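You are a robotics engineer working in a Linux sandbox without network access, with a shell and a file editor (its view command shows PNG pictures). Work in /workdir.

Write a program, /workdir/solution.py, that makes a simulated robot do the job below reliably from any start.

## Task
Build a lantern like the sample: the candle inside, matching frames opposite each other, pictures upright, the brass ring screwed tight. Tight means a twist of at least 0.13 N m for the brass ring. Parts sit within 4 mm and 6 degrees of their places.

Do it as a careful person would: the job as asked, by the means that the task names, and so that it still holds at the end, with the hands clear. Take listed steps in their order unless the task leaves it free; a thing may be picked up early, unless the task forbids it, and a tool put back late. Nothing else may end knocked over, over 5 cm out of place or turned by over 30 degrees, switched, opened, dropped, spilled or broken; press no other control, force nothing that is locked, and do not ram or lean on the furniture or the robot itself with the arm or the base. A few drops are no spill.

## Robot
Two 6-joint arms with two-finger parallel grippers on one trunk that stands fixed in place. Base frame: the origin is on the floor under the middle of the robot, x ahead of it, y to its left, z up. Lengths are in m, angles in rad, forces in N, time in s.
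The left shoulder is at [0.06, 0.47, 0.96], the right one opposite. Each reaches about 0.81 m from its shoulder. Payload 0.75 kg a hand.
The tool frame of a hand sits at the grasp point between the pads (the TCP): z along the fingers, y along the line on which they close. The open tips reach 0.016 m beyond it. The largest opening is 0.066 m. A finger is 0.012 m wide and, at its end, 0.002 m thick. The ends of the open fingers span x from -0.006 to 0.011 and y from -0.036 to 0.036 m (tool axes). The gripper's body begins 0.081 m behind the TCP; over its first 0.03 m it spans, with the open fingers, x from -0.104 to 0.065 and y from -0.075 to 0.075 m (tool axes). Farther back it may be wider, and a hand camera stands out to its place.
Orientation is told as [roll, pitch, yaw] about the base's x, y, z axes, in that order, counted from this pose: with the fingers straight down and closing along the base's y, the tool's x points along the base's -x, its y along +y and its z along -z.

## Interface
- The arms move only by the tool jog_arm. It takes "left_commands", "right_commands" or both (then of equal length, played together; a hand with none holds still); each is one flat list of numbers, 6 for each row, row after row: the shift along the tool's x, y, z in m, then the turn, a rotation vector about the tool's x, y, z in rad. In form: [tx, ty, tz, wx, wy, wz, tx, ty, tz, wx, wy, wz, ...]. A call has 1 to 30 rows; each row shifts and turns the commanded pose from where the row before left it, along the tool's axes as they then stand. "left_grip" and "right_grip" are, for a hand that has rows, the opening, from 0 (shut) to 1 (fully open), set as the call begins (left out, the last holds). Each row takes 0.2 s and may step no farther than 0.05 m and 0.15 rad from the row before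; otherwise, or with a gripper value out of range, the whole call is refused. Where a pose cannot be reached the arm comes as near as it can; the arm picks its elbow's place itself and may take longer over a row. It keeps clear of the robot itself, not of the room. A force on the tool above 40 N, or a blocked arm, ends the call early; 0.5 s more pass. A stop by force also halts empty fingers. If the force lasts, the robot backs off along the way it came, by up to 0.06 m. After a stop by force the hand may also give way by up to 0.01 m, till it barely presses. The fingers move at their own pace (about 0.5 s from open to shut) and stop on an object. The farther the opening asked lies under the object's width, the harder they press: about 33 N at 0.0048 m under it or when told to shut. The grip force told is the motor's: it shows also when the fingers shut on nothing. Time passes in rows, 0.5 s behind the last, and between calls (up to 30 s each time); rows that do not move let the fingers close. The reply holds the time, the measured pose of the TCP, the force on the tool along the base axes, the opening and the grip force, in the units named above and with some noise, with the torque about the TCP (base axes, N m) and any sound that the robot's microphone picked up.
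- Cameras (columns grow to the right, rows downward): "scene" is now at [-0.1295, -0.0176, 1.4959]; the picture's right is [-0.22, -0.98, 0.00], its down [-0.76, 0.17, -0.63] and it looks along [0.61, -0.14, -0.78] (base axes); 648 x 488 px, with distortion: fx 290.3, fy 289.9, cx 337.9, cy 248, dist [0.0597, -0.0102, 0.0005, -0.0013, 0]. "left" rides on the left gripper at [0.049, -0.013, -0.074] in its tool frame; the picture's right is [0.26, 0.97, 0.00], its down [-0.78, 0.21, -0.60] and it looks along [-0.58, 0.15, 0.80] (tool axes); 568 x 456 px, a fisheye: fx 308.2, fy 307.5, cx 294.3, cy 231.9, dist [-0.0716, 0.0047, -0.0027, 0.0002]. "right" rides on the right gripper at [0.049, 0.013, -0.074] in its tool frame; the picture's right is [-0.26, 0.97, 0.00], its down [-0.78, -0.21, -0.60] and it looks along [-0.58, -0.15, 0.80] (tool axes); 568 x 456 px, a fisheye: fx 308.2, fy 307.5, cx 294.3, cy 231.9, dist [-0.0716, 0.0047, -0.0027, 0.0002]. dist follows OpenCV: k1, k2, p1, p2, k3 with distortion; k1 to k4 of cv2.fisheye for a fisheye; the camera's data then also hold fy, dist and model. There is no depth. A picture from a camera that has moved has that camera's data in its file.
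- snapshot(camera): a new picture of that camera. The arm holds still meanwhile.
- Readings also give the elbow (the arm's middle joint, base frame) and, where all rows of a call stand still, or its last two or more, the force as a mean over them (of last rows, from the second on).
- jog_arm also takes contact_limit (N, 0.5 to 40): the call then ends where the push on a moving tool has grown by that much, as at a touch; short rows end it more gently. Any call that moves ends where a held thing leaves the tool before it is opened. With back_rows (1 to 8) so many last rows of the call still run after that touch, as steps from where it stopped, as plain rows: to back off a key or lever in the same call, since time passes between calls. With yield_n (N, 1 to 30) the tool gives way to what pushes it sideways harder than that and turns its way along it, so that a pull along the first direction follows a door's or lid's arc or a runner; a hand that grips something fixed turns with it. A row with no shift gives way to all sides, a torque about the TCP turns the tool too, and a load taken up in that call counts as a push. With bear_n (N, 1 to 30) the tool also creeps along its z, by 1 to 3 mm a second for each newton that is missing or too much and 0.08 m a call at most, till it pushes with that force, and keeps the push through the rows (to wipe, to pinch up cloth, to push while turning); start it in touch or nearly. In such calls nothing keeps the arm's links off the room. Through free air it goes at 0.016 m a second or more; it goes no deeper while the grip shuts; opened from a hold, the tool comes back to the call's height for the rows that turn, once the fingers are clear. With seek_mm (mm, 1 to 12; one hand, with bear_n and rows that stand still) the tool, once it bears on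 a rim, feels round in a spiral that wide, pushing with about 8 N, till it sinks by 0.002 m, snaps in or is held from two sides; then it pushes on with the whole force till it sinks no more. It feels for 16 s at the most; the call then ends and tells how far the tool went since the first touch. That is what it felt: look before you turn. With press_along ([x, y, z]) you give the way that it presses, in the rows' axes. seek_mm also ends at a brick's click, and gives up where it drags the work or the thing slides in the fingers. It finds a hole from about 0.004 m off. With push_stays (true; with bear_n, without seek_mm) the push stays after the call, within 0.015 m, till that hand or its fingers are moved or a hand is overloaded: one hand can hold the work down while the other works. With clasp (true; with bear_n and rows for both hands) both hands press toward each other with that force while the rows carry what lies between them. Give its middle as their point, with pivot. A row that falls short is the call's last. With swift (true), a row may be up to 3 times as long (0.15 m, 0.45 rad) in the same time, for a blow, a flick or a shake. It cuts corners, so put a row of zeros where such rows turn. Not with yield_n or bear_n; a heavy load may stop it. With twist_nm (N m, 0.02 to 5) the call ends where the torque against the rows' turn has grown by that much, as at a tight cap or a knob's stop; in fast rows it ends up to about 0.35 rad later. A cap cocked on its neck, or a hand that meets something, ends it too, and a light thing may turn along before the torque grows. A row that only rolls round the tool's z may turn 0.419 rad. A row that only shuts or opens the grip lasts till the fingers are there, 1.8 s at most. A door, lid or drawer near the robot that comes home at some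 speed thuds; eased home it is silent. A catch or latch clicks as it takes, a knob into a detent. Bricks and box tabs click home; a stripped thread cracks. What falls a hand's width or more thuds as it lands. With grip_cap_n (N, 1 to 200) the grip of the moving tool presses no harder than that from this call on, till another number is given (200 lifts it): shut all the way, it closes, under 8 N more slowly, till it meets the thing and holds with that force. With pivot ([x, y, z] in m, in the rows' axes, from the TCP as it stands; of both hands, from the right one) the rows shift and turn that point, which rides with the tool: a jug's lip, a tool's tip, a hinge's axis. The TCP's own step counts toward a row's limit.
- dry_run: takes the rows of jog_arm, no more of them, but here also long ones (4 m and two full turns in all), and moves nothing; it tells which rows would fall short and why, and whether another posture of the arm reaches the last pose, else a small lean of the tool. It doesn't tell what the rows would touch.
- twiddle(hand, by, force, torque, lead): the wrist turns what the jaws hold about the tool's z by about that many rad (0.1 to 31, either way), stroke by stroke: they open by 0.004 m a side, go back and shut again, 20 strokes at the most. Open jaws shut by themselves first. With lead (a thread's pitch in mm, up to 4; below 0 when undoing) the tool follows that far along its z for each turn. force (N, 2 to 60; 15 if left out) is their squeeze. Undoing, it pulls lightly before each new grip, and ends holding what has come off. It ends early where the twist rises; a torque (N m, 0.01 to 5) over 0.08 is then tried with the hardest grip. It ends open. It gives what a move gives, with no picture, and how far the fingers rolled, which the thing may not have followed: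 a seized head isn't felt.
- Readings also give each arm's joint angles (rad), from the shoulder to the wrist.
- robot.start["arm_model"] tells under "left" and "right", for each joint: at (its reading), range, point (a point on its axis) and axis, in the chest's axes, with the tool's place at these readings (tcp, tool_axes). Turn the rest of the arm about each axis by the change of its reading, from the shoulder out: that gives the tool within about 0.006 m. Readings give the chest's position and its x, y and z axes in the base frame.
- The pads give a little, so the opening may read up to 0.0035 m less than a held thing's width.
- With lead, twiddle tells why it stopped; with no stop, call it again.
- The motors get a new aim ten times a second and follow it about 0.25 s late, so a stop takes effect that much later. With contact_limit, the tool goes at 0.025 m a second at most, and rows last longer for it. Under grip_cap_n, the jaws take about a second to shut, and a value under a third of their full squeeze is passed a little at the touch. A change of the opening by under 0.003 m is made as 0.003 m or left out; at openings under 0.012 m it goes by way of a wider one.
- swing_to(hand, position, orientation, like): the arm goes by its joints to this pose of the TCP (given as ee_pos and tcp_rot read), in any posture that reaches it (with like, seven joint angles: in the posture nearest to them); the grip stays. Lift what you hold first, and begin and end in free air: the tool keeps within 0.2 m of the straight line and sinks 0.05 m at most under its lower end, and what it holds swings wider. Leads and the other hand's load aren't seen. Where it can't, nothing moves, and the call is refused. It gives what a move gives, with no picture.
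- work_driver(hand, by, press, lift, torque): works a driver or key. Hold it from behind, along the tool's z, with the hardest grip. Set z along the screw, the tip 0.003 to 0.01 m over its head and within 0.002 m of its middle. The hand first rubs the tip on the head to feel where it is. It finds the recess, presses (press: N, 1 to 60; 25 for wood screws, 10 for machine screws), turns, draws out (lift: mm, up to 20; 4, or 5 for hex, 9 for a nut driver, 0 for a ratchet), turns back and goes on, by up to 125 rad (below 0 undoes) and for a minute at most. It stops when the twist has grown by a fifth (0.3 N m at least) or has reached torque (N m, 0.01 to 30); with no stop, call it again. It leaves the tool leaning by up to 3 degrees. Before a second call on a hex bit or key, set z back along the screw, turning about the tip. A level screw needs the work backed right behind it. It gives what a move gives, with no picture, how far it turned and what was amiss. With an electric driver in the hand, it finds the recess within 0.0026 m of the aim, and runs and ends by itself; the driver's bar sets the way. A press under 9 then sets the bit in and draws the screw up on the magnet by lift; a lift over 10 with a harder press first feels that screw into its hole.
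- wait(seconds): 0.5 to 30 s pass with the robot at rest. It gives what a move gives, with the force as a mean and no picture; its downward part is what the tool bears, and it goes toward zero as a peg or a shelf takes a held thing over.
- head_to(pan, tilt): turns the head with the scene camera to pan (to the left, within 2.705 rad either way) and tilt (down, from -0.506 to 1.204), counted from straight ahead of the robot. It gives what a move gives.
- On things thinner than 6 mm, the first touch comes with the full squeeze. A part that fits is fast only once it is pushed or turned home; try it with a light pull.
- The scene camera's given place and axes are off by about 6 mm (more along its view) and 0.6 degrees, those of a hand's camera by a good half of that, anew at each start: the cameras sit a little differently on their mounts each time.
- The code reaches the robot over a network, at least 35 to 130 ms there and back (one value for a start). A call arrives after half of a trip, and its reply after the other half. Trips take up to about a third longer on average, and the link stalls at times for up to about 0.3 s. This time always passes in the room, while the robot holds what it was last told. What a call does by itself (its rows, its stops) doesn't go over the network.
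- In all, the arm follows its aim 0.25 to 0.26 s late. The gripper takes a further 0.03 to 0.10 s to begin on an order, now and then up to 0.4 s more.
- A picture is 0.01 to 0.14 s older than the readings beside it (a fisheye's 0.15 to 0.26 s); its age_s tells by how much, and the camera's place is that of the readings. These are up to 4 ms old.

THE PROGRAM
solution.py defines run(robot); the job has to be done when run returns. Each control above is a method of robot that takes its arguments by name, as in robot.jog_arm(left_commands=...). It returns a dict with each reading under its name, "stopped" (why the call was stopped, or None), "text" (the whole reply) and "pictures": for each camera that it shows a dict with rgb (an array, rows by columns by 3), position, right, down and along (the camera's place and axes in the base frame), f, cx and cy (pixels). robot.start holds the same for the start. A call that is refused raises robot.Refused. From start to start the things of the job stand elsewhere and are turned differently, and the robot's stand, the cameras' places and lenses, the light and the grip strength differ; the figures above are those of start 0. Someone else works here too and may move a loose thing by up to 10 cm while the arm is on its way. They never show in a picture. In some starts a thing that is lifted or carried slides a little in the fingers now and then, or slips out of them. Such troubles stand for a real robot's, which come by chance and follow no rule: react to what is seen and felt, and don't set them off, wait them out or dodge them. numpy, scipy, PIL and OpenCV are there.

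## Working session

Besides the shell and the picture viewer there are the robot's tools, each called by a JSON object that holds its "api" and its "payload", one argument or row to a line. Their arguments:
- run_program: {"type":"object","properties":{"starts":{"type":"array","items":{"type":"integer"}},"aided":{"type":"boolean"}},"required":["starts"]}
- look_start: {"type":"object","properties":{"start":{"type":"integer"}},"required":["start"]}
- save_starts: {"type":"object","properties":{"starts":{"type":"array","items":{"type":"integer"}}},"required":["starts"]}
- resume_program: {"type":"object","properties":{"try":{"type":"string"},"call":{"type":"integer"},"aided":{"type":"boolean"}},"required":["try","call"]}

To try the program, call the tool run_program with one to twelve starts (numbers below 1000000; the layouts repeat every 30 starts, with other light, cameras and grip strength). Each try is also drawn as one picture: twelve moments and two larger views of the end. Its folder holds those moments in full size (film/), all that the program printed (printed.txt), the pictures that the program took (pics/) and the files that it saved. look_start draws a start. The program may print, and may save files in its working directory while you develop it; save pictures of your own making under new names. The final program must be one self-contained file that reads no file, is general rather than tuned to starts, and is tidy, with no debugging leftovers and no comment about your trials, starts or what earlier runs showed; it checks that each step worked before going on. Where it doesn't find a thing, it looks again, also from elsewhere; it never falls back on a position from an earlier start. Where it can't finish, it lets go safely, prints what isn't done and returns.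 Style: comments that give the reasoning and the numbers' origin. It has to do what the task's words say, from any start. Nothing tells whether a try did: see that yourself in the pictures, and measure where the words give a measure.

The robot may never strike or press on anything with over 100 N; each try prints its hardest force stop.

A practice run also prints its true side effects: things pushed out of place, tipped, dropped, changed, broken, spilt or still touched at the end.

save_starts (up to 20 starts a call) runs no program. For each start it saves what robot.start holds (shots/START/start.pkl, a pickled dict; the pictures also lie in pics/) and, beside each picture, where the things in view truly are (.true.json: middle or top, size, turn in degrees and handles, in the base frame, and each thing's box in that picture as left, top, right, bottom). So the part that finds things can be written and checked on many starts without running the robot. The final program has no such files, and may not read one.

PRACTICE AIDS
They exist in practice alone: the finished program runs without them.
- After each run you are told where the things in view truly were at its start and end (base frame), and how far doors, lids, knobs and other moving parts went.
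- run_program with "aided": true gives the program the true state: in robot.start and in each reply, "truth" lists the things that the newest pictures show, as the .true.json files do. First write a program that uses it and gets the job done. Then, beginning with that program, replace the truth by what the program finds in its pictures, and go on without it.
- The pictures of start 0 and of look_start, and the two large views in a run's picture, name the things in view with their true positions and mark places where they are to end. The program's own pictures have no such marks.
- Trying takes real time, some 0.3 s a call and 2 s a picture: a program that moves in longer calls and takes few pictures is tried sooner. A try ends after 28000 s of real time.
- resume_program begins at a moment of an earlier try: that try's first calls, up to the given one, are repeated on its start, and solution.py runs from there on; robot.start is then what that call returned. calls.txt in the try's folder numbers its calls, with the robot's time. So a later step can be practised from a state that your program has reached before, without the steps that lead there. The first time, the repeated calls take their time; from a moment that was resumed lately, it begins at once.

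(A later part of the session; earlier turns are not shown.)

```bash
cd /workdir; cat src/e_survey.py src/f_cell.py src/g_scout.py
```

```text
# ------------------------------------------------------------- calibration

def doubt(across, up, lean, yaw):
    """A doubt from millimetres and degrees."""
    return np.array([across * MM, across * MM, up * MM,
                     lean * DEG, lean * DEG, yaw * DEG])


FIXED = doubt(0.01, 0.01, 0.01, 0.01)
RAW_CAMERA = doubt(20, 20, 4, 4)        # "2 to 6 degrees" off the readings
SURVEYED_CAMERA = doubt(0.8, 0.8, 0.2, 0.2)


class Survey:
    """Finds each arm's joint offsets and camera mount from pictures of the
    lantern's base, whose many sharp edges fix the camera's pose to about
    0.1 mm. Those 12 numbers an arm explain it to about 0.4 mm."""

    def __init__(self, arms):
        self.arms = arms
        self.places = []        # x, y and yaw, for each place the base has had
        self.sights = []
        self.found = np.zeros((len(arms), 12))
        self.moved = True       # whether the base needs a new place
        self.misfits = None

    def forget(self, arm):
        """Drop an arm's views, if it has any: they have not worked out."""
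        kept = [sight for sight in self.sights if sight[0] is not arm]
        if len(kept) < len(self.sights):
            self.sights, self.moved = kept, True

    def worst(self, arm):
        """The largest misfit of an arm's views, in units of their spread."""
        return max(norm(misfit) for misfit, sight
                   in zip(self.misfits, self.sights) if sight[0] is arm)

    def add(self, arm, base, camera, cov):
        """Take in the poses that a fit has given the base and an arm's camera.
        Returns the base's pose as all views have it."""
        def pose(place):
            return standing((place[0], place[1], TABLE), place[2])

        if self.moved:
            self.places.append([base[0, 3], base[1, 3], heading(base[:, 0])])
            self.moved = False
        base = max((base @ quarter for quarter in QUARTERS),
                   key=lambda T: T[:3, 0] @ level(self.places[-1][2]))
        left_over = np.diag(doubt(0.4, 0.4, 0.1, 0.1) ** 2)
        whiten = np.linalg.inv(np.linalg.cholesky(cov + left_over))
        self.sights.append((arm, arm.q, len(self.places) - 1,
                            inv(camera) @ base, whiten))
        spread = np.r_[[0.03] * 6, doubt(4, 4, 0.5, 0.5)]

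        def residuals(x):
            found, places = x[:24].reshape(2, 12), x[24:].reshape(-1, 3)
            parts = [(found / spread).ravel()]
            for arm, q, place, back, whiten in self.sights:
                offsets, slip = found[self.arms.index(arm)].reshape(2, 6)
                camera = arm.fk(q + offsets) @ arm.told_mount @ twist(slip)
                parts.append(whiten @ twist_of(
                    back @ inv(pose(places[place])) @ camera))
            return np.concatenate(parts)

        best = least_squares(residuals, np.r_[self.found.ravel(),
                                              np.ravel(self.places)],
                             loss='soft_l1', f_scale=3, x_scale=0.01,
                             ftol=1e-3, max_nfev=8)
        self.found = best.x[:24].reshape(2, 12)
        self.places = best.x[24:].reshape(-1, 3).tolist()
        self.misfits = best.fun[24:].reshape(-1, 6)
        for arm, found in zip(self.arms, self.found):
            arm.goal = arm.fk(arm.ik(arm.goal) - arm.offsets + found[:6])
            arm.offsets = found[:6]
            arm.mount = arm.told_mount @ twist(found[6:])
        return pose(self.places[-1])

# ---------------------------------------------------- getting about, looking
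TRAVEL_GAP = 0.025      # a travelling tool strays by up to 15 mm
BACK = shift(z=-0.05)   # from a grip to where the fingers are clear of it
PLATFORM = Body('platform', Shape().solid(box(0.3, 1.2, 0.7, 0.835, 0.025)),
                np.eye(4))      # the robot's own stand


class Cell:
    """The two arms and what is known of the things on the table."""

    def __init__(self, robot):
        self.link = Link(robot)
        self.left, self.right = self.link.arms
        self.survey = Survey(self.link.arms)
        self.things = []
        self.zones = [PLATFORM]     # room to keep out of, which hides nothing

    def other(self, arm):
        return self.right if arm is self.left else self.left

    def rest(self, *but):
        """All things but some and their riders."""
        but = [body for thing in but if thing for body in (thing, *thing.riders)]
        return [thing for thing in self.things if thing not in but]

    def obstacles(self, arm):
        other = self.other(arm)
        return (self.rest(arm.load, other.load) + other.bodies(other.goal)
                + self.zones)

    @staticmethod
    def room(arm, T, obstacles, width=None):
        """The least gap between an arm, at a pose, and its surroundings."""
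        bodies = arm.bodies(T, width)
        return min([body.gap(thing) for body in bodies for thing in obstacles]
                   + [(carry(body.T, body.shape.dots)[:, 2] - TABLE).min()
                      for body in bodies])

    def route(self, arm, start, goal):
        """The simplest way from start to goal that keeps its distance:
        straight, over the top, or round one side. Near an end that is itself
        close to something, it may only draw away."""
        obstacles = self.obstacles(arm)
        ends = [(T[:3, 3], self.room(arm, T, obstacles)) for T in (start, goal)]
        across = np.cross(Z, level(heading(goal[:3, 3] - start[:3, 3])))
        ways = [[goal]]
        for aside in (0, 0.06, -0.06, 0.12, -0.12):
            for z in max(start[2, 3], goal[2, 3]) + np.arange(0, 0.25, 0.03):
                a, b = (arm.raised(T, z - T[2, 3]) for T in (start, goal))
                bend = [arm.raised(shift(*aside * across) @ T, 0) for T in (a, b)]
                ways.append([a, *(bend if aside else []), b, goal])
        for gap, some in ((TRAVEL_GAP, ways[:10]), (0.6 * TRAVEL_GAP, ways)):
            for way in some:
                poses = arm.path(start, way)
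                if poses and all(
                        self.room(arm, T, obstacles) > min([gap] + [
                            room - 2 * MM + 0.1 * norm(T[:3, 3] - place)
                            for place, room in ends]) for T in poses):
                    return way
        return None

    def travel(self, arm, goal):
        way = self.route(arm, arm.goal, goal)
        if way is None:
            raise Trouble(f'the {arm.hand} arm finds no free way')
        arm.trim[:] = 0
        arm.move(*way)

    @staticmethod
    def home(arm):
        """Where an arm waits, above and beside the work."""
        side = np.sign(arm.shoulder[1])
        return pointing((0.3, 0.34 * side, 1.08), -0.5 * side, 0)

    def viewpoint(self, arm, target, distance, azimuth, slant, roll=0,
                  keep_off=()):
        """A free pose in reach whose camera looks at a point from about that
        distance, towards that azimuth and slanted that much from the plumb.
        The point then shows over the gap between the fingers, 16 degrees off
        their line; the camera sits 7 degrees to one side of that gap."""
        obstacles = self.obstacles(arm)
        changes = itertools.product(range(14), range(-8, 15), range(-4, 5))
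        for farther, flatter, round_ in sorted(
                changes, key=lambda c: c[0] + abs(c[1]) + 2 * abs(c[2])):
            angle = np.clip(slant + 3 * DEG * flatter, 0, 80 * DEG)
            way = azimuth + 10 * DEG * round_
            T = (pointing((0, 0, 0), way, angle) @ turn(roll * Z)
                 @ turn(16 * DEG * Y) @ turn(-7 * DEG * np.sign(arm.mount[1, 3]) * X))
            sight = level(way) * np.sin(angle) - Z * np.cos(angle)
            T[:3, 3] = (target - (distance + 0.015 * farther) * sight
                        - T[:3, :3] @ arm.mount[:3, 3])
            if (arm.reaches(T, 0.015)
                    and self.room(arm, T, obstacles) > TRAVEL_GAP
                    and all(body.gap(kept) > 2 * TRAVEL_GAP
                            for body in arm.bodies(T) for kept in keep_off)):
                return T
        raise Trouble(f'the {arm.hand} arm finds no place to look from')

    def snapshot(self, arm, camera_doubt=SURVEYED_CAMERA):
        """A View from where the hand is. A picture is up to 0.26 s old, so
        the arm rests first."""
        self.link.call('wait', seconds=0.5)
        picture = self.link.call('snapshot', camera=arm.hand)['pictures']
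        view = View(picture[arm.hand], arm.tool() @ arm.mount, camera_doubt)
        fingers = Body('fingers', finger_shape(arm.width + 2 * MM), arm.tool())
        if arm.load:
            view.near = [fingers]
        else:
            view.blank(fingers.shape, fingers.T)
        other = self.other(arm)
        for body in other.bodies(other.tool())[:2]:
            if norm(body.T[:3, 3] - view.T[:3, 3]) < 0.6:
                view.blank(body.shape, body.T)
        return view

    def easiest(self, arm, thing, poses, grip, lift, width):
        """Of a thing's poses, the one in which a grip (a tool pose in the
        thing's axes) is free, can lift it so far, and bends the wrist least."""
        obstacles = self.rest(thing) + self.zones
        for pose in sorted(poses, key=lambda T: norm(arm.ik(T @ grip)[[3, 5]])):
            T = pose @ grip
            if (all(arm.reaches(U, 8 * MM)
                    for U in (T, T @ BACK, arm.above(T, lift)))
                    and all(self.room(arm, U, obstacles, width) > 4 * MM
                            for U in (T, T @ BACK))):
                return pose
        return None

    def grasp_for(self, arms, thing, grips, starts, ends, lift, width):
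        """The first grip with which an arm can take a thing in one of the
        poses `starts` and set it down in one of the `ends`. Returns the arm,
        the grip and these two poses."""
        for grip, arm in itertools.product(grips, arms):
            start = self.easiest(arm, thing, starts, grip, 0.02, width)
            if start is not None:
                end = self.easiest(arm, thing, ends, grip, lift, width)
                if end is not None:
                    return arm, grip, start, end
        raise Trouble(f'no hand can get at the {thing.name}')


# ---------------------------------------------------------- finding things
LOOSE = doubt(10, 3, 0.7, 8)    # a thing at rest, as one arm sees it
TUMBLED = doubt(6, 6, 15, 20)
IN_SLOT = doubt(1, 0.3, 0.3, 0.1)
ON_STUD = doubt(0.3, 2.5, 1, 8)
OTHER_CAMERA = doubt(4, 4, 0.7, 0.7)
SURE = 0.42         # true fits have a support over 0.5, false ones under 0.3
# Distance, azimuth, slant and roll of the pictures that calibrate an arm.
SURVEY_VIEWS = [(0.25, 0, 10, 0), (0.22, 35, 35, 0), (0.22, -35, 35, 0),
                (0.25, 0, 45, 0), (0.22, 0, 20, 70), (0.22, 0, 20, -70)]
# A search goes round the likely place, and looks from other sides.
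SEARCH_VIEWS = [(shift(x, y), place) for x, y, place in (
    (0, 0, (0.35, 0, 15)), (0, 0, (0.33, -40, 30)), (0, 0.1, (0.33, 40, 30)),
    (0, -0.1, (0.42, 0, 5)), (0.1, 0, (0.35, 0, 30)), (-0.1, 0, (0.35, 0, 5)))]
SQUARE_TURNS = range(-45, 45, 6)


def ring_rests(spot):
    """The poses in which the ring may rest: on its nut, or on its side, where
    the eye droops by some 10 degrees and may lean on something."""
    middle = shift(spot[0], spot[1], TRAY_FLOOR + 0.008)
    return spun(shift(spot[0], spot[1], TRAY_FLOOR), range(0, 180, 20)) + [
        T @ turn(roll * DEG * Z) @ shift(z=-0.02) for roll in range(0, 180, 36)
        for T in spun(middle @ turn(100 * DEG * X), range(0, 360, 15))]


class Scout(Cell):
    """Finds the things with the hands' cameras, and finds them again."""

    def __init__(self, robot):
        super().__init__(robot)
        self.lost = []

    def look_at(self, arm, point, distance, azimuth=0, slant=20, roll=0,
                camera_doubt=FIXED):
        """Take a View of a point. Angles are in degrees, the azimuth counted
        from the way out from the shoulder."""
        self.travel(arm, self.viewpoint(
            arm, point, distance, heading(point - arm.shoulder) + azimuth * DEG,
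            slant * DEG, roll * DEG))
        return self.snapshot(arm, camera_doubt)

    def match(self, views, thing, thing_doubt, span=0.012, poses=None):
        """Whether a thing and its riders show within a span of its pose, or
        of some other poses. If so, that is its pose from now on."""
        whole = thing.whole(thing_doubt)
        find(views, whole, span, poses, self.rest(thing))
        NOTE('match', thing.name, round(whole.support, 2), twist_of(inv(thing.T) @ whole.T) * 1e3 if span < .05 else whole.T[:3, 3] * 1e3)
        if whole.support > SURE:
            thing.T = whole.T
        return whole.support > SURE

    def lose(self, thing):
        """Note that a thing must be sought; returns the Trouble to raise."""
        if thing not in self.lost:
            self.lost.append(thing)
        return Trouble(f'the {thing.name} is not where it was')

    def carrier(self, thing):
        return next((body for body in self.things if thing in body.riders), None)

    def sight_base(self, arm, view, span, turns):
        """Add a view of the base to the survey, if the base shows in it."""
        base = Body('base', BASE, self.base.T, FIXED)
        cov = find([view], base, span, spun(base.T, turns))
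        NOTE('calib', round(base.support, 2), (base.T - self.base.T)[:2, 3] * 1e3)
        if base.support > SURE:
            self.base.T = self.survey.add(arm, base.T, view.T, cov[6:, 6:])
        return base.support > SURE

    def calibrate(self, arm):
        """Survey an arm on the base. If the views disagree, the base has been
        moved meanwhile, and they are taken anew."""
        self.survey.forget(arm)
        guess = self.base.T
        for aside, place in SEARCH_VIEWS:
            self.base.T = aside @ guess
            view = self.look_at(arm, self.base.T[:3, 3], *place, 0, RAW_CAMERA)
            if self.sight_base(arm, view, 0.16, SQUARE_TURNS):
                break
        else:
            self.base.T = guess
            raise Trouble('the base is not to be seen')
        for place in SURVEY_VIEWS:
            view = self.look_at(arm, carry(self.base.T, BASE_HIGH * Z), *place,
                                RAW_CAMERA)
            if not self.sight_base(arm, view, 0.04, (-6, 0, 6)):
                raise Trouble('the base is not where it was')
        NOTE('survey worst', self.survey.worst(arm))
        if self.survey.worst(arm) > 12:
            raise Trouble('the views of the base disagree')

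    def search(self, arm, thing, turns=SQUARE_TURNS):
        """Look for a thing that stands within some 20 cm of its pose."""
        guess = thing.T
        for aside, place in SEARCH_VIEWS:
            view = self.look_at(arm, carry(aside @ guess, thing.shape.middle),
                                *place)
            if self.match([view], thing, thing.doubt, 0.12,
                          spun(aside @ guess, turns)):
                return view
        raise Trouble(f'the {thing.name} is not to be seen')

    def find_ring(self):
        """The ring may lie in any way, which is too much to scan the table
        for. So each brass patch is tried, and then looked at from close by."""
        arm, ring = self.right, self.ring
        guess = carry(ring.T, RING.middle)
        for aside, place in SEARCH_VIEWS:
            view = self.look_at(arm, carry(aside, guess), *place)
            spots = view.spots('brass', TRAY_FLOOR + 0.01)
            for spot in sorted(spots, key=lambda spot: norm(spot - guess)):
                rests = ring_rests(spot)
                if (norm(spot - guess) < 0.3
                        and self.match([view], ring, TUMBLED, 0.016, rests)):
                    views = [self.look_at(arm, spot, 0.18, azimuth, 25, 0,
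                                          SURVEYED_CAMERA)
                             for azimuth in (-50, 30)]
                    if self.match(views, ring, TUMBLED, 0.016, rests):
                        NOTE('ring', carry(ring.T, 0.0237 * Z) * 1e3, lean_of(ring.T) / DEG)
                        return
        raise Trouble('the ring is not to be seen')

    def find_rack(self):
        """The board is found by the rows of posts and frames that stand in it.
        Each frame's colour, which goes with its picture, is then looked up."""
        board = self.board
        board.riders = [Body('post', POST, board.T @ T, LOOSE)
                        for T in POST_PLACES]
        view = self.search(self.left, board, range(-16, 17, 4))
        for T in FRAME_PLACES:
            frames = [Body(colour + ' frame', shape, board.T @ T, IN_SLOT)
                      for colour, shape in FRAMES.items()]
            for frame_ in frames:
                fit([view], [frame_], board.riders)
            NOTE('colours', [round(f.support, 2) for f in frames])
            board.riders.append(max(frames, key=lambda f: f.support))
            board.riders[-1].T = board.T @ T
        if sum(part.shape is FRAMES['white'] for part in board.riders) != 2:
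            raise Trouble('the frames are not two pairs')
        self.things += [board, *board.riders]

    def locate(self, thing):
        """Seek a lost thing, with the nearest hand that is empty."""
        arm = min(self.link.arms, key=lambda arm: (
            arm.load is not None, norm(thing.T[:3, 3] - arm.shoulder)))
        if thing is self.ring:
            self.find_ring()
        else:
            self.search(arm, thing, [0] if thing.shape is CANDLE else SQUARE_TURNS)
        self.travel(arm, self.home(arm))

    def measure(self, arm, thing):
        """Find a thing from where the hand is, so in this arm's own terms. A
        post alone shows its turn only to 4 degrees, enough to wedge it in its
        hole; so what a thing stands in is found first, and holds it."""
        views = [self.snapshot(arm, FIXED)]
        carrier = self.carrier(thing)
        if carrier and not self.match(views, carrier, LOOSE):
            raise self.lose(carrier)
        if not (self.match(views, thing, ON_STUD if thing is self.ring else IN_SLOT, 0) if carrier
                else self.match(views, thing, thing.doubt)):
            raise self.lose(thing)

    def watch(self, arm, target, low, slant):
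        """Bring the other hand's camera to where it sees a target, clear of
        an arm that will come down to the pose `low`."""
        other = self.other(arm)
        self.travel(other, self.viewpoint(
            other, target, 0.27, heading(target - other.shoulder), slant * DEG,
            0, arm.bodies(arm.goal) + arm.bodies(low) + arm.bodies(low @ BACK)))

    def sight(self, arm, part, seat, part_doubt):
        """Find a part and its seat as both hands see them, in this arm's
        terms. The other arm's terms differ by up to 5 mm, so its camera is
        first placed by the seat. Returns the part's support."""
        own = self.snapshot(arm, FIXED)
        side = self.snapshot(self.other(arm), OTHER_CAMERA)
        seen, under = part.whole(part_doubt), seat.whole(FIXED)
        others = self.rest(part, seat)
        was = side.T
        find([side], under, 0.012, None, others + [seen])
        if under.support < SURE:
            raise self.lose(seat)
        side.T, under.T = seat.T @ inv(under.T) @ side.T, seat.T
        under.doubt = LOOSE
        for reach in (10, 5):
            fit([own, side], [seen, under], others, reach)
        NOTE('sight', round(seen.support, 2), twist_of(inv(part.T) @ seen.T) * 1e3, round(under.support, 2), twist_of(inv(seat.T) @ under.T) * 1e3, twist_of(inv(was) @ side.T)[:3] * 1e3)
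        part.T, seat.T = seen.T, under.T
        return seen.support
```

```bash
cd /workdir; cat src/h_job.py; cat dev/dbg.py dev/e12.py dev/mk.sh dev/n.sh dev/off.py
```

```text
# ------------------------------------------------------------------ the job

def tilted(point, azimuths=(0,)):
    """Grips at a point, from the upright one to those that reach farther."""
    return [pointing(point, azimuth, tilt * DEG) for azimuth in azimuths
            for tilt in (0, 10, 15, 20, 25, 30, 35, 40, 45, -20, -30, -40)]


# The jaws' opening before a grip, and the least and most that it reads in a
# good one: the width of what is gripped, less up to 4 mm that the pads give.
Jaws = collections.namedtuple('Jaws', 'opening least most')
# How a kind of part is handled: the grips to choose from, the turns that leave
# it the same, the jaws, how deep it sits in its place, from how high over that
# it comes down, and the slant from which it is watched meanwhile.
Handling = collections.namedtuple(
    'Handling', 'grips turns jaws deep lift slant')
POST_HANDLING = Handling(tilted((0, 0, 0.104)), QUARTERS, Jaws(0.040, 0.012, 0.018),
                         HOLE_DEEP, 0.05, 45)
# A frame comes down between two posts, so a tilted hand holds it nearer to
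# its own end of the top rail, to stay clear of the post there.
FRAME_HANDLING = Handling(
    [pointing((-back * MM, 0, 0.104), 0, tilt * DEG) for tilt, back in (
        (0, 0), (10, 0), (15, 0), (20, 0), (20, 10), (25, 10), (25, 20),
        (30, 20), (35, 20), (35, 28), (40, 28), (45, 28))],
    HALVES, Jaws(0.034, 0.007, 0.014), HOLE_DEEP, 0.128, 45)
CANDLE_HANDLING = Handling(tilted((0, 0, 0.045)),
                           spun(np.eye(4), range(0, 360, 15)), Jaws(0.056, 0.033, 0.04),
                           HOLE_DEEP, 0.04, 45)
ROOF_HANDLING = Handling(tilted((0, 0, CAP_TOP)), QUARTERS, Jaws(0.056, 0.032, 0.038),
                         SKIRT_DEEP, 0.04, 65)
# The ring is pinched across its eye, the fingertips just over its nut.
EYE_JAWS = Jaws(0.018, 0.003, 0.007)
NUT_JAWS = Jaws(0.044, 0.020, 0.037)        # they may catch the eye as well
RIB_JAWS = Jaws(0.032, 0.021, 0.026)
# The pads leave a held thing free only in their own plane, its x-z plane.
IN_HAND = np.r_[3 * MM, 1 * MM, 2 * MM, 0.4 * DEG, 2 * DEG, 0.4 * DEG]
SET_DOWN = doubt(2, 2, 1, 0.5)
# The 0.13 N m asked for, and as much again for friction that the torque's
# reading may hold.
TIGHT = 0.3
TRIES = 4


class Job(Scout):

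    # -------------------------------------------------------------- gripping

    def take(self, arm, thing, grip, jaws):
        """Come down on a thing with open jaws, and shut them on it."""
        arm.grip(jaws.opening)
        self.travel(arm, thing.T @ grip @ BACK)
        self.measure(arm, thing)
        arm.glide([thing.T @ grip @ shift(z=-back) for back in (0.03, 0.01, 0)])
        NOTE('take miss', arm.miss() * 1e3)
        arm.grip(0)
        NOTE('width', arm.width, arm.squeeze)
        if not jaws.least < arm.width < jaws.most:
            self.let_go(arm, jaws)
            raise Trouble(f'the jaws have missed the {thing.name}')
        # The jaws bring the thing to their middle and square it to them.
        off = twist_of(inv(thing.T @ grip) @ arm.tool()) * [1, 0, 1, 0, 1, 0]
        arm.load, arm.hold, arm.held_width = thing, inv(grip @ twist(off)), arm.width

    def let_go(self, arm, jaws):
        """Open the jaws and draw them back."""
        if arm.load:
            arm.load.T = arm.tool() @ arm.hold
        arm.load, arm.goal = None, arm.tool()
        arm.push[:] = 0
        arm.grip(jaws.opening)
        arm.move(arm.goal @ BACK, step=0.012)

    def sight_load(self, arm, seat):
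        """See how the load sits in the jaws now; it may have slid."""
        arm.load.T = arm.tool() @ arm.hold
        self.sight(arm, arm.load, seat, IN_HAND)
        arm.hold = inv(arm.tool()) @ arm.load.T

    def park(self, arm):
        if norm(arm.goal[:3, 3] - self.home(arm)[:3, 3]) > 0.02:
            self.travel(arm, self.home(arm))

    # ----------------------------------------------------------------- steps

    def explore(self):
        """Calibrate both arms and find all things. Till then the hands keep
        over the tallest parts, and higher still where the sample may be."""
        left, right = self.link.arms
        for arm in (left, right):
            arm.swing(self.home(arm))
        self.zones += [Body('unseen', Shape().solid(corners), np.eye(4))
                       for corners in (box(1, 2, 0.7, 0.875, 0.7),
                                       box(0.6, 0.4, 0.7, 1.01, 0.45, -0.65))]
        # Each search begins beside the last thing found, the first one in the
        # middle of the table.
        self.base = Body('base', BASE, standing((0.42, -0.04, TABLE), 0), LOOSE)
        self.attempt(self.calibrate, left)
        self.board = Body('board', BOARD, standing(
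            self.base.T[:3, 3] + 0.24 * Y, -np.pi / 2), LOOSE)
        self.attempt(self.find_rack)
        self.park(left)
        self.attempt(self.calibrate, right)

        def beside(thing, x, y, z):
            return standing((thing.T[0, 3] + x, thing.T[1, 3] + y, z), 0)

        self.roof = Body('roof', ROOF, beside(self.base, 0, -0.29, TRAY_FLOOR), LOOSE)
        self.attempt(self.search, right, self.roof)
        sample = Body('sample', ROOF, beside(self.roof, 0, -0.21, SAMPLE_ROOF), LOOSE)
        self.attempt(self.search, right, sample)
        sample.shape = SAMPLE
        self.things += [self.base, self.roof, sample]
        self.candle = Body('candle', CANDLE, beside(self.roof, 0.03, 0.125, TRAY_FLOOR),
                           doubt(10, 3, 0.7, 0.01))
        self.attempt(self.search, right, self.candle, [0])
        self.things.append(self.candle)
        self.zones = [PLATFORM]
        self.ring = Body('ring', RING, beside(self.roof, -0.04, 0.125, TRAY_FLOOR), doubt(3, 3, 2, 5))

    def bring_base(self):
        """Slide the base to the table's front, square to it and next to the
        board: only there can the arms reach both its holes and the parts. It
        is taken by the rib between a slot and the candle's recess."""
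        arm, base = self.right, self.base
        front = carry(self.board.T, BOARD.dots)[:, 0].min()
        spot = Body('spot', BASE, standing(
            (front + 0.04, self.board.T[1, 3] - 0.25, TABLE), 0))
        while spot.gap(self.board) > 0.012:
            spot.T = shift(y=2 * MM) @ spot.T
        grips = sorted(tilted((0, 0.031, 0.034), (0, np.pi)),
                       key=lambda T: T[2, 2])
        ends = [spot.T @ quarter for quarter in QUARTERS]
        _, grip, start, _ = self.grasp_for(
            [arm], base, grips, [base.T @ quarter for quarter in QUARTERS],
            ends, 0.06, RIB_JAWS.opening)
        base.relabel(start)
        self.take(arm, base, grip, RIB_JAWS)
        try:
            self.measure(arm, base)
            end = max((T for T in ends if arm.reaches(T @ grip, 8 * MM)),
                      key=lambda T: T[:3, 0] @ base.T[:3, 0]) @ grip
            arm.move(shift(z=3 * MM) @ arm.goal, shift(z=3 * MM) @ end, end,
                     step=0.01)
        finally:
            self.let_go(arm, RIB_JAWS)
        self.measure(arm, base)
        base.relabel(max((base.T @ quarter for quarter in QUARTERS),
                         key=lambda T: T[0, 0]))
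        off = twist_of(inv(spot.T) @ base.T)
        if norm(off[:2]) > 0.015 or abs(off[5]) > 8 * DEG:
            raise Trouble('the base has not come along')

    def fetch(self, part, place, how, arms):
        """Take a part, with a grip in which it can be set into its place."""
        # The jaws must not shut on the eye of a ring that rides on the part.
        starts = [T for T in (part.T @ T for T in how.turns)
                  if all(abs(T[:3, 1] @ rider.T[:3, 0]) < np.cos(30 * DEG)
                         for rider in part.riders)]
        arm, grip, start, _ = self.grasp_for(
            arms, part, how.grips, starts,
            [self.base.T @ place @ T for T in how.turns], how.lift, how.jaws.opening)
        NOTE('=====', part.name, arm.hand, 'tilt', round(np.arccos(-grip[2, 2]) / DEG), grip[0, 3])
        part.relabel(start)
        self.park(self.other(arm))
        self.take(arm, part, grip, how.jaws)
        if self.carrier(part):
            self.carrier(part).riders.remove(part)
        arm.move(shift(z=0.02) @ arm.goal, step=0.005)
        NOTE('lifted', (arm.tool() - arm.goal)[:3, 3] * 1e3, arm.force)
        arm.grasp = grip
        return arm

    def insert(self, arm, place, how):
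        """Set the load into its place on the base. It is dabbed at the hole,
        each time after a new look, and pushed on only once it has sunk in."""
        deep = how.deep

        def pose(height):
            return self.base.T @ place @ shift(z=deep + height) @ inv(arm.hold)

        def foot():
            return twist_of(inv(self.base.T @ place @ shift(z=deep))
                            @ arm.tool() @ arm.hold)

        self.travel(arm, arm.above(pose(-deep), how.lift))
        self.watch(arm, carry(self.base.T @ place, min(0.05, 0.1 - place[2, 3]) * Z),
                   pose(-deep), how.slant)
        self.sight_load(arm, self.base)
        heights = np.r_[np.arange(how.lift - deep - 0.01, 0.025, -0.03), 0.018]
        arm.glide([arm.above(pose(-deep), deep + h) for h in heights], arm.hold)
        for dab in range(8):
            self.sight_load(arm, self.base)
            aside = shift(*0.12 * MM * dab * level(2.4 * dab))
            arm.glide([aside @ pose(h * MM) for h in (12, 7, 3)], arm.hold)
            NOTE('hover', foot() * 1e3)
            arm.move(aside @ pose(-4 * MM), step=1 * MM, rest=1)
            NOTE('try', dab, foot() * 1e3)
            if foot()[2] < -1.2 * MM:
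                arm.move(pose(-deep / 2 - 2 * MM), step=2 * MM, rest=1)
                NOTE('half', foot() * 1e3)
            if foot()[2] < -0.3 * deep:
                arm.move(pose(-deep - 2 * MM), step=2 * MM, rest=1)
                NOTE('down', foot() * 1e3)
            if foot()[2] < -0.55 * deep:
                return
            arm.move(pose(0.018), step=0.006)
        raise Trouble(f'the {arm.load.name} does not go in')

    def mount(self, part, place, how, arms):
        """Bring a part to its place on the base, and see that it sits."""
        arm = next((arm for arm in arms if arm.load is part), None)
        arm = arm or self.fetch(part, place, how, arms)
        end = self.easiest(arm, part, [self.base.T @ place @ T for T in how.turns],
                           arm.grasp, how.lift, how.jaws.opening)
        if end is None:
            raise Trouble(f'the {part.name} cannot be brought to its place')
        place = inv(self.base.T) @ end
        self.insert(arm, place, how)
        self.let_go(arm, how.jaws)
        part.T = self.base.T @ place
        self.sight(arm, part, self.base, SET_DOWN)
        NOTE('final', twist_of(inv(self.base.T @ place) @ part.T) * 1e3)
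        part.T = self.base.T @ place
        self.base.riders.append(part)

    def stand_ring(self, spot):
        """A lying ring is taken by its nut with the hand tilted over the eye,
        and set down with the hand tilted the other way. Where there is no
        room for that, it is first laid down afresh."""
        arm, ring = self.right, self.ring
        for _ in range(4):
            if lean_of(ring.T) < 15 * DEG:
                return
            nut = carry(ring.T, NUT_HIGH / 2 * Z)
            in_nut = inv(standing(nut, heading(-ring.T[:, 2]))) @ ring.T

            def grips(*angles):
                return [inv(in_nut) @ pointing((0, 0, 0), 0, tilt * DEG)
                        @ turn(roll * DEG * Z) @ shift(z=-0.01)
                        for tilt, roll in angles]

            def plan(choice, starts, ends):
                return self.grasp_for([arm], ring, choice, starts, ends, 0.05,
                                      NUT_JAWS.opening)

            slanted = grips((47, 0), (41, 180))
            upright, lying = ([T @ in_nut for T in spun(middle, range(0, 360, 15))]
                              for middle in (shift(*spot + 9 * MM * Z) @ turn(88 * DEG * Y),
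                                             shift(*spot + NUT_RADIUS * Z)))
            try:
                _, grip, _, end = plan(slanted, [ring.T], upright)
            except Trouble:
                _, _, end, _ = plan(slanted, lying, upright)
                _, grip, _, end = plan(grips((0, 0), (0, 180)), [ring.T], [end])
            NOTE('===== ring', 'tilt', round(np.arccos(-(ring.T @ grip)[2, 2].clip(-1, 1)) / DEG), round(lean_of(end) / DEG))
            self.take(arm, ring, grip, NUT_JAWS)
            arm.move(shift(z=0.05) @ arm.goal, step=0.01)
            end = end @ inv(arm.hold)
            self.travel(arm, shift(z=0.03) @ end)
            arm.glide([shift(z=h * MM) @ end for h in (15, 6, -2)], arm.hold)
            NOTE('set', arm.miss() * 1e3, arm.width)
            self.let_go(arm, NUT_JAWS)
            self.find_ring()
        raise Trouble('the ring does not stand up')

    def pinch_ring(self):
        """Take the upright ring by its eye, with the wrist turned back."""
        arm, ring = self.right, self.ring
        grip = pointing((0, 0, 0.028), 0, 0)
        ring.relabel(min((ring.T @ half for half in HALVES), key=lambda T:
                         abs(arm.ik(T @ grip)[5] + 70 * DEG)))
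        self.take(arm, ring, grip, EYE_JAWS)

    def start_ring(self):
        """Set the ring on the stud. A nut that is within a millimetre of it
        sinks by 2.5 mm before the thread takes."""
        arm, ring, roof = self.right, self.ring, self.roof
        if not arm.load:
            ring.T = standing(ring.T[:3, 3], heading(ring.T[:, 0]))
            self.pinch_ring()
            arm.move(shift(z=0.09) @ arm.goal, step=0.01)

        # The other camera is to see the eye from about the front, and the
        # wrist is to have a long first stroke before it.
        stud = standing(carry(roof.T, STUD_TOP * Z),
                        heading(roof.T[:3, 3] - self.left.shoulder))
        stud = min(spun(stud, (50, 70, 90, 110, 130, 230, 250, 270, 290, 310)),
                   key=lambda T: abs(arm.ik(T @ inv(arm.hold))[5] + 120 * DEG))

        def place(height):
            return standing(carry(roof.T, (STUD_TOP + height) * Z),
                            heading(stud[:, 0]))

        def pose(height):
            return place(height) @ inv(arm.hold)

        def foot():
            return twist_of(inv(place(0)) @ arm.tool() @ arm.hold)

        self.travel(arm, pose(0.03))
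        self.watch(arm, place(0)[:3, 3], pose(0), 65)
        self.sight_load(arm, roof)
        arm.glide([pose(0.02), pose(0.012)], arm.hold)
        for dab in range(10):
            self.sight_load(arm, roof)
            aside = shift(*0.12 * MM * dab * level(2.4 * dab))
            arm.glide([aside @ pose(h * MM) for h in (8, 5, 2)], arm.hold)
            NOTE('hover', foot() * 1e3)
            arm.move(aside @ pose(-4 * MM), step=1 * MM, rest=1)
            NOTE('try', dab, foot() * 1e3)
            self.sight_load(arm, roof)
            NOTE('seen', foot() * 1e3)
            if foot()[2] < -1.5 * MM and norm(foot()[:2]) < 1.2 * MM:
                roof.riders.append(ring)
                return
            arm.move(pose(0.012), step=0.006)
        raise Trouble('the ring does not go on the stud')

    def turn_ring(self, force):
        """One clockwise stroke, bearing down; True if the ring is tight. The
        steps are short, since the roof turns along once the nut has seated."""
        arm = self.right
        arm.press(force)
        before = arm.torque[2]
        while arm.aim[5] < 110 * DEG:
            arm.roll(15 * DEG)
            NOTE('  roll', round(arm.aim[5] / DEG), 'lag', round((arm.aim[5] - arm.q[5]) * 1e3, 1), round(before, 2), arm.torque[2], arm.force, arm.width, (arm.tool() - arm.goal)[:3, 3] * 1e3)
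            if arm.torque[2] - max(before, 0) > TIGHT:
                return True
        return False

    def screw_ring(self):
        """Screw the ring down by half turns while the roof is in the tray,
        where bearing down on it keeps it from turning along."""
        arm, ring, roof = self.right, self.ring, self.roof
        if ring not in roof.riders:
            self.start_ring()
        for stroke in range(16):
            if not arm.load:
                self.pinch_ring()
            height = (inv(roof.T) @ ring.T)[2, 3] - CAP_TOP
            NOTE('stroke', stroke, 'height', round(height * 1e3, 1), roof.T[:2, 3] * 1e3, round(heading(roof.T[:, 0]) / DEG, 1))
            tight = self.turn_ring(min(4 + 2 * stroke, 14))
            arm.goal = arm.tool()
            arm.press(0)
            self.let_go(arm, EYE_JAWS)
            ring.T = standing(carry(roof.T, (CAP_TOP + np.clip(height - 0.5 * MM, 0, 5 * MM)) * Z), heading(ring.T[:, 0]))
            if tight:
                self.measure(arm, ring)
                NOTE('tight', twist_of(inv(roof.T) @ ring.T) * 1e3)
                return
        raise Trouble('the ring does not get tight')

    # ------------------------------------------------------------- mishaps

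    def recover(self):
        """Get both arms clear, and seek what is not where it was."""
        for arm in self.link.arms:
            arm.push[:] = 0
            arm.goal = arm.tool()
            if arm.load and arm.width < arm.held_width - 3 * MM:
                arm.load.T = arm.tool() @ arm.hold
                self.lose(arm.load)
                arm.load = None
            if arm.goal[2, 3] < 1.0:
                arm.move(arm.raised(arm.goal, 0.05), step=0.012)
            self.park(arm)
        while self.lost:
            self.locate(self.lost[0])
            self.lost.pop(0)

    def attempt(self, step, *arguments):
        """Do a step. Each step can take up from wherever a mishap left it."""
        for tried in range(TRIES):
            try:
                if tried:
                    self.recover()
                return step(*arguments)
            except Trouble as trouble:
                NOTE('TROUBLE', trouble)
                print(f'Trying again: {trouble}.')
                last = trouble
        raise last

    def build(self):
        arms = self.link.arms
        self.explore()
        self.attempt(self.bring_base)
        floor = BASE_HIGH - HOLE_DEEP
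        spot = np.r_[self.candle.T[:2, 3], TRAY_FLOOR]
        self.attempt(self.mount, self.candle, shift(z=floor), CANDLE_HANDLING, [self.right])
        self.park(self.left)
        self.attempt(self.find_ring)
        self.things.append(self.ring)
        self.attempt(self.stand_ring, spot)
        self.attempt(self.screw_ring)
        posts, frames = self.board.riders[:4], self.board.riders[4:]
        for post, side in zip(posts, (3, 2, 0, 1)):
            self.attempt(self.mount, post, QUARTERS[side] @ shift(HOLES_AT, HOLES_AT, floor), POST_HANDLING, arms)
        frames = [frames[k] for k in (2, 1, 0, 3)]
        pair = [frame_ for frame_ in frames if frame_.shape is frames[0].shape]
        others = [frame_ for frame_ in frames if frame_ not in pair]
        for frame_, side in zip((pair[0], *others, pair[1]), (3, 0, 2, 1)):
            self.attempt(self.mount, frame_, QUARTERS[side] @ shift(0, HOLES_AT, floor), FRAME_HANDLING, arms)
        self.attempt(self.mount, self.roof, shift(z=floor + POST_LONG - SKIRT_DEEP), ROOF_HANDLING, [self.right])
        for arm in arms:
            self.park(arm)

# ---- development logging (not part of the final program)
import pickle, time
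np.set_printoptions(precision=2, suppress=True, linewidth=170)
LOG = []
CELL = []
_init = Cell.__init__
def _init2(self, robot): _init(self, robot); CELL.append(self)
Cell.__init__ = _init2
_notes = open('notes.txt', 'w')
def NOTE(*a):
    print(f'[{len(LOG)}]', *a, file=_notes, flush=True)
_call = Link.call
def _logged(self, name, **k):
    r = _call(self, name, **k)
    st = {a.hand: dict(q=a.q.copy(), aim=a.aim.copy(), goal=a.goal.copy(), tool=a.tool(), hold=a.hold.copy(), off=a.offsets.copy(), mount=a.mount.copy(), width=a.width, trim=a.trim.copy(), way=a.way.copy()) for a in self.arms}
    if name == 'snapshot' and CELL: st['things'] = [(t.name, t.T.copy(), [a.hand for a in self.arms if a.load is t]) for t in CELL[0].things]
    LOG.append((name, k, r, st))
    if r.get('stopped') or 'out of reach' in r['text'] or 'sound' in r['text'] or 'heard' in r['text']:
        NOTE('  !!', name, [l for l in r['text'].split('\n') if not l.startswith(('left_', 'right_', 'chest', 'head', 'time'))])
    return r
Link.call = _logged
def save_log(robot):
    pickle.dump((robot.start, LOG), open('log.pkl', 'wb'))
_travel = Cell.travel
def _travel_logged(self, arm, goal):
    try: _travel(self, arm, goal)
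    except Trouble:
        obs = self.obstacles(arm)
        def worst(T):
            g, a, b = min((b.gap(o), b.name, o.name) for b in arm.bodies(T) for o in obs); return f'{g*1e3:.0f}:{a}-{b}'
        NOTE('no way', arm.hand, arm.goal[:3, 3], arm.ik(arm.goal), worst(arm.goal), '->', goal[:3, 3], arm.ik(goal), worst(goal))
        for z in max(arm.goal[2, 3], goal[2, 3]) + np.array([0, .06, .12]):
            way = [arm.raised(T, z - T[2, 3]) for T in (arm.goal, goal)]
            P = arm.path(arm.goal, way + [goal])
            NOTE('   ', P and [worst(T) for T in P][::2])
        raise
Cell.travel = _travel_logged
def run(robot):
    job=Job(robot)
    try: job.build(); job.link.call('snapshot',camera='scene')
    except Trouble as e: print('TROUBLE',e); NOTE('GIVE UP',e)
    finally: save_log(robot)
#!/bin/bash
# usage: mk.sh [extra files]  -> solution.py
cd /workdir; cat src/[a-z]_*.py "$@" > solution.py; python3 -m py_compile solution.py && wc -l solution.py
#!/bin/bash
# usage: n.sh run_start from-pattern lines
sed -n "/$2/,\$p" /workdir/runs/$1/notes.txt | sed -E 's/ +/ /g; s/\[ /[/g' | head -${3:-40} | cut -c1-${4:-170}
# offline helpers: loads the production code
import glob, pickle, sys, time, json
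sys.path.insert(0,'/workdir/dev')
for f in sorted(glob.glob('/workdir/src/[a-z]_*.py')): exec(compile(open(f).read(), f, 'exec'))
from mont import mont
np.set_printoptions(precision=2, suppress=True, linewidth=170)
class Fake:
    def __init__(s, st): s.start=st
def load(run):
    st,L=pickle.load(open(f'/workdir/runs/{run}/log.pkl','rb')); return Link(Fake(st)),L
def draw(view, bodies, others=(), scale=2, crop=None, gamma=1):
    im=(255*((view.rgb-6).clip(0,255)/255)**gamma).astype(np.uint8)[...,::-1].copy()
    e=cv2.morphologyEx(view.free,cv2.MORPH_GRADIENT,np.ones((2,2)))>0; im[e]=(255,0,255)
    im=cv2.resize(im,None,fx=scale,fy=scale,interpolation=cv2.INTER_CUBIC); U=[]
    for b in bodies:
        P,u,n,c=view.outline(b.shape,b.T,[o for o in (*bodies,*others) if o is not b]); U.append(u)
        for p in u: cv2.circle(im,tuple(int(v) for v in ((p+.5)*scale-.5)*16),int(max(10,5*scale)),(255,255,0),-1,cv2.LINE_AA,4)
    if crop:
        U=np.vstack(U); c=((U.min(0)+U.max(0))/2*scale).astype(int); h=crop//2
        im=cv2.copyMakeBorder(im,crop,crop,crop,crop,0); c=c.clip(0,int(568*scale))+crop; im=im[c[1]-h:c[1]+h,c[0]-h:c[0]+h]
    return im
def truth_of(s):
    th={}
    for c in ['scene','left','right']:
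        for t in json.load(open(f'/workdir/shots/{s%30}/pics/000_{c}.true.json'))['things']: th[(t['name'],tuple(t.get('centre',())))]=t
    return list(th.values())
def one(s,name): return [t for t in truth_of(s) if t['name']==name][0]
def mkview(arm,p,dbt=None,width=.066):
    q=arm.ik(camera_pose(p)@inv(arm.told_mount)); T=arm.fk(q+arm.offsets)
    v=View(p,T@arm.mount,SURVEYED_CAMERA if dbt is None else dbt); v.blank(finger_shape(width),T); v.q=q; v.tool=T
    return v
def calib008(s,verbose=False):
    link,L=load(f'008_start{s}'); t=one(s,'lantern base'); sv=Survey(link.arms)
    b=Body('base',BASE,standing([*t['centre'][:2],TABLE],t['yaw']*DEG),FIXED); V={}
    for h in ('right','left'):
        pics=[r['pictures'][h] for n,k,r,_ in L if n=='snapshot' and k['camera']==h]; arm=link.arms[h=='right']
        for p in pics[1:8]:
            v=mkview(arm,p,RAW_CAMERA); T0=v.T; cov=find([v],b,.04,np.array([-5,0,5])*DEG)
            if not sv.places: sv.new_place(b.T)
            t0=time.time(); sv.add(arm,v.q,inv(b.T)@v.T,cov[6:,6:]); b.T=sv.base()
            if verbose: print(h,f'{time.time()-t0:.2f}s',(b.T[:2,3]-t['centre'][:2])*1e3,np.sqrt(np.diag(cov))[6:]*1e3)
        V[h]=[mkview(arm,p) for p in pics]
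    return link,L,sv,V
def views_of(run):
    """every picture of a run as a View, with the calibration of the run's end"""
    link,L=load(run); V=[]
    for i,(n,k,r,st) in enumerate(L):
        if n=='snapshot' and k['camera']!='scene':
            h=k['camera']; arm=link.arms[h=='right']; e=L[-1][3][h]; arm.offsets,arm.mount=e['off'],e['mount']
            T=arm.fk(st[h]['q']+arm.offsets); v=View(r['pictures'][h],T@arm.mount,SURVEYED_CAMERA); v.blank(finger_shape(st[h]['width']),T); v.tool=T; v.hand=h; v.call=i+1; v.q=st[h]['q']; v.T0=v.T.copy(); v.st=st; V.append(v)
    return link,L,V
def TT(t,z): return standing([*t['centre'][:2],z],t['yaw']*DEG)
def shapes(): return {'base':BASE,'post':POST,'white frame':FRAMES['white'],'green frame':FRAMES['green'],'candle':CANDLE,'roof':ROOF,'ring':RING,'board':BOARD,'sample':SAMPLE}
def state(L,call):
    """the bodies as believed at a snapshot call (1-based)"""
    return [Body(n,shapes()[n],T.copy()) for n,T,h in L[call-1][3]['things']]
def next_state(L,call):
    for i in range(call,len(L)):
        if L[i][0]=='snapshot' and 'things' in L[i][3]: return state(L,i+1)
def tru(L,call,name): return [t for t in L[call-1][2].get('truth',[]) if name in t['name']]
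def crop_at(view,p,half=60,scale=4,im=None):
    u=view.project(carry(inv(view.T),p)[None])[0]
    if im is None: im=cv2.resize((view.rgb-6).clip(0,255).astype(np.uint8)[...,::-1],None,fx=scale,fy=scale,interpolation=cv2.INTER_CUBIC)
    h=half*scale; im=cv2.copyMakeBorder(im,2*h,2*h,2*h,2*h,0); c=(u*scale).astype(int)+2*h
    return im[c[1]-h:c[1]+h,c[0]-h:c[0]+h]
def pair(link,L,V,call):
    """own and side views of a sight whose side snapshot is this call, as the program had them"""
    out=[]
    for c,dbt in ((call-2,FIXED),(call,OTHER_CAMERA)):
        n,k,r,st=L[c-1]; h=k['camera']; arm=link.arms[h=='right']; e=st[h]; o=st['left' if h=='right' else 'right']
        v=View(r['pictures'][h],e['tool']@e['mount'],dbt); f=Body('fingers',finger_shape(e['width']+2*MM),e['tool'])
        if any(h in t[2] for t in st['things']): v.near=[f]
        else: v.blank(f.shape,f.T)
        oa=link.arms[h!='right']; oa.load=None
        for b in oa.bodies(o['tool'],max(o['width'],1e-4))[:2]:
            if norm(b.T[:3,3]-v.T[:3,3])<.6: v.blank(b.shape,b.T)
        v.st=e; out.append(v)
    return out
```

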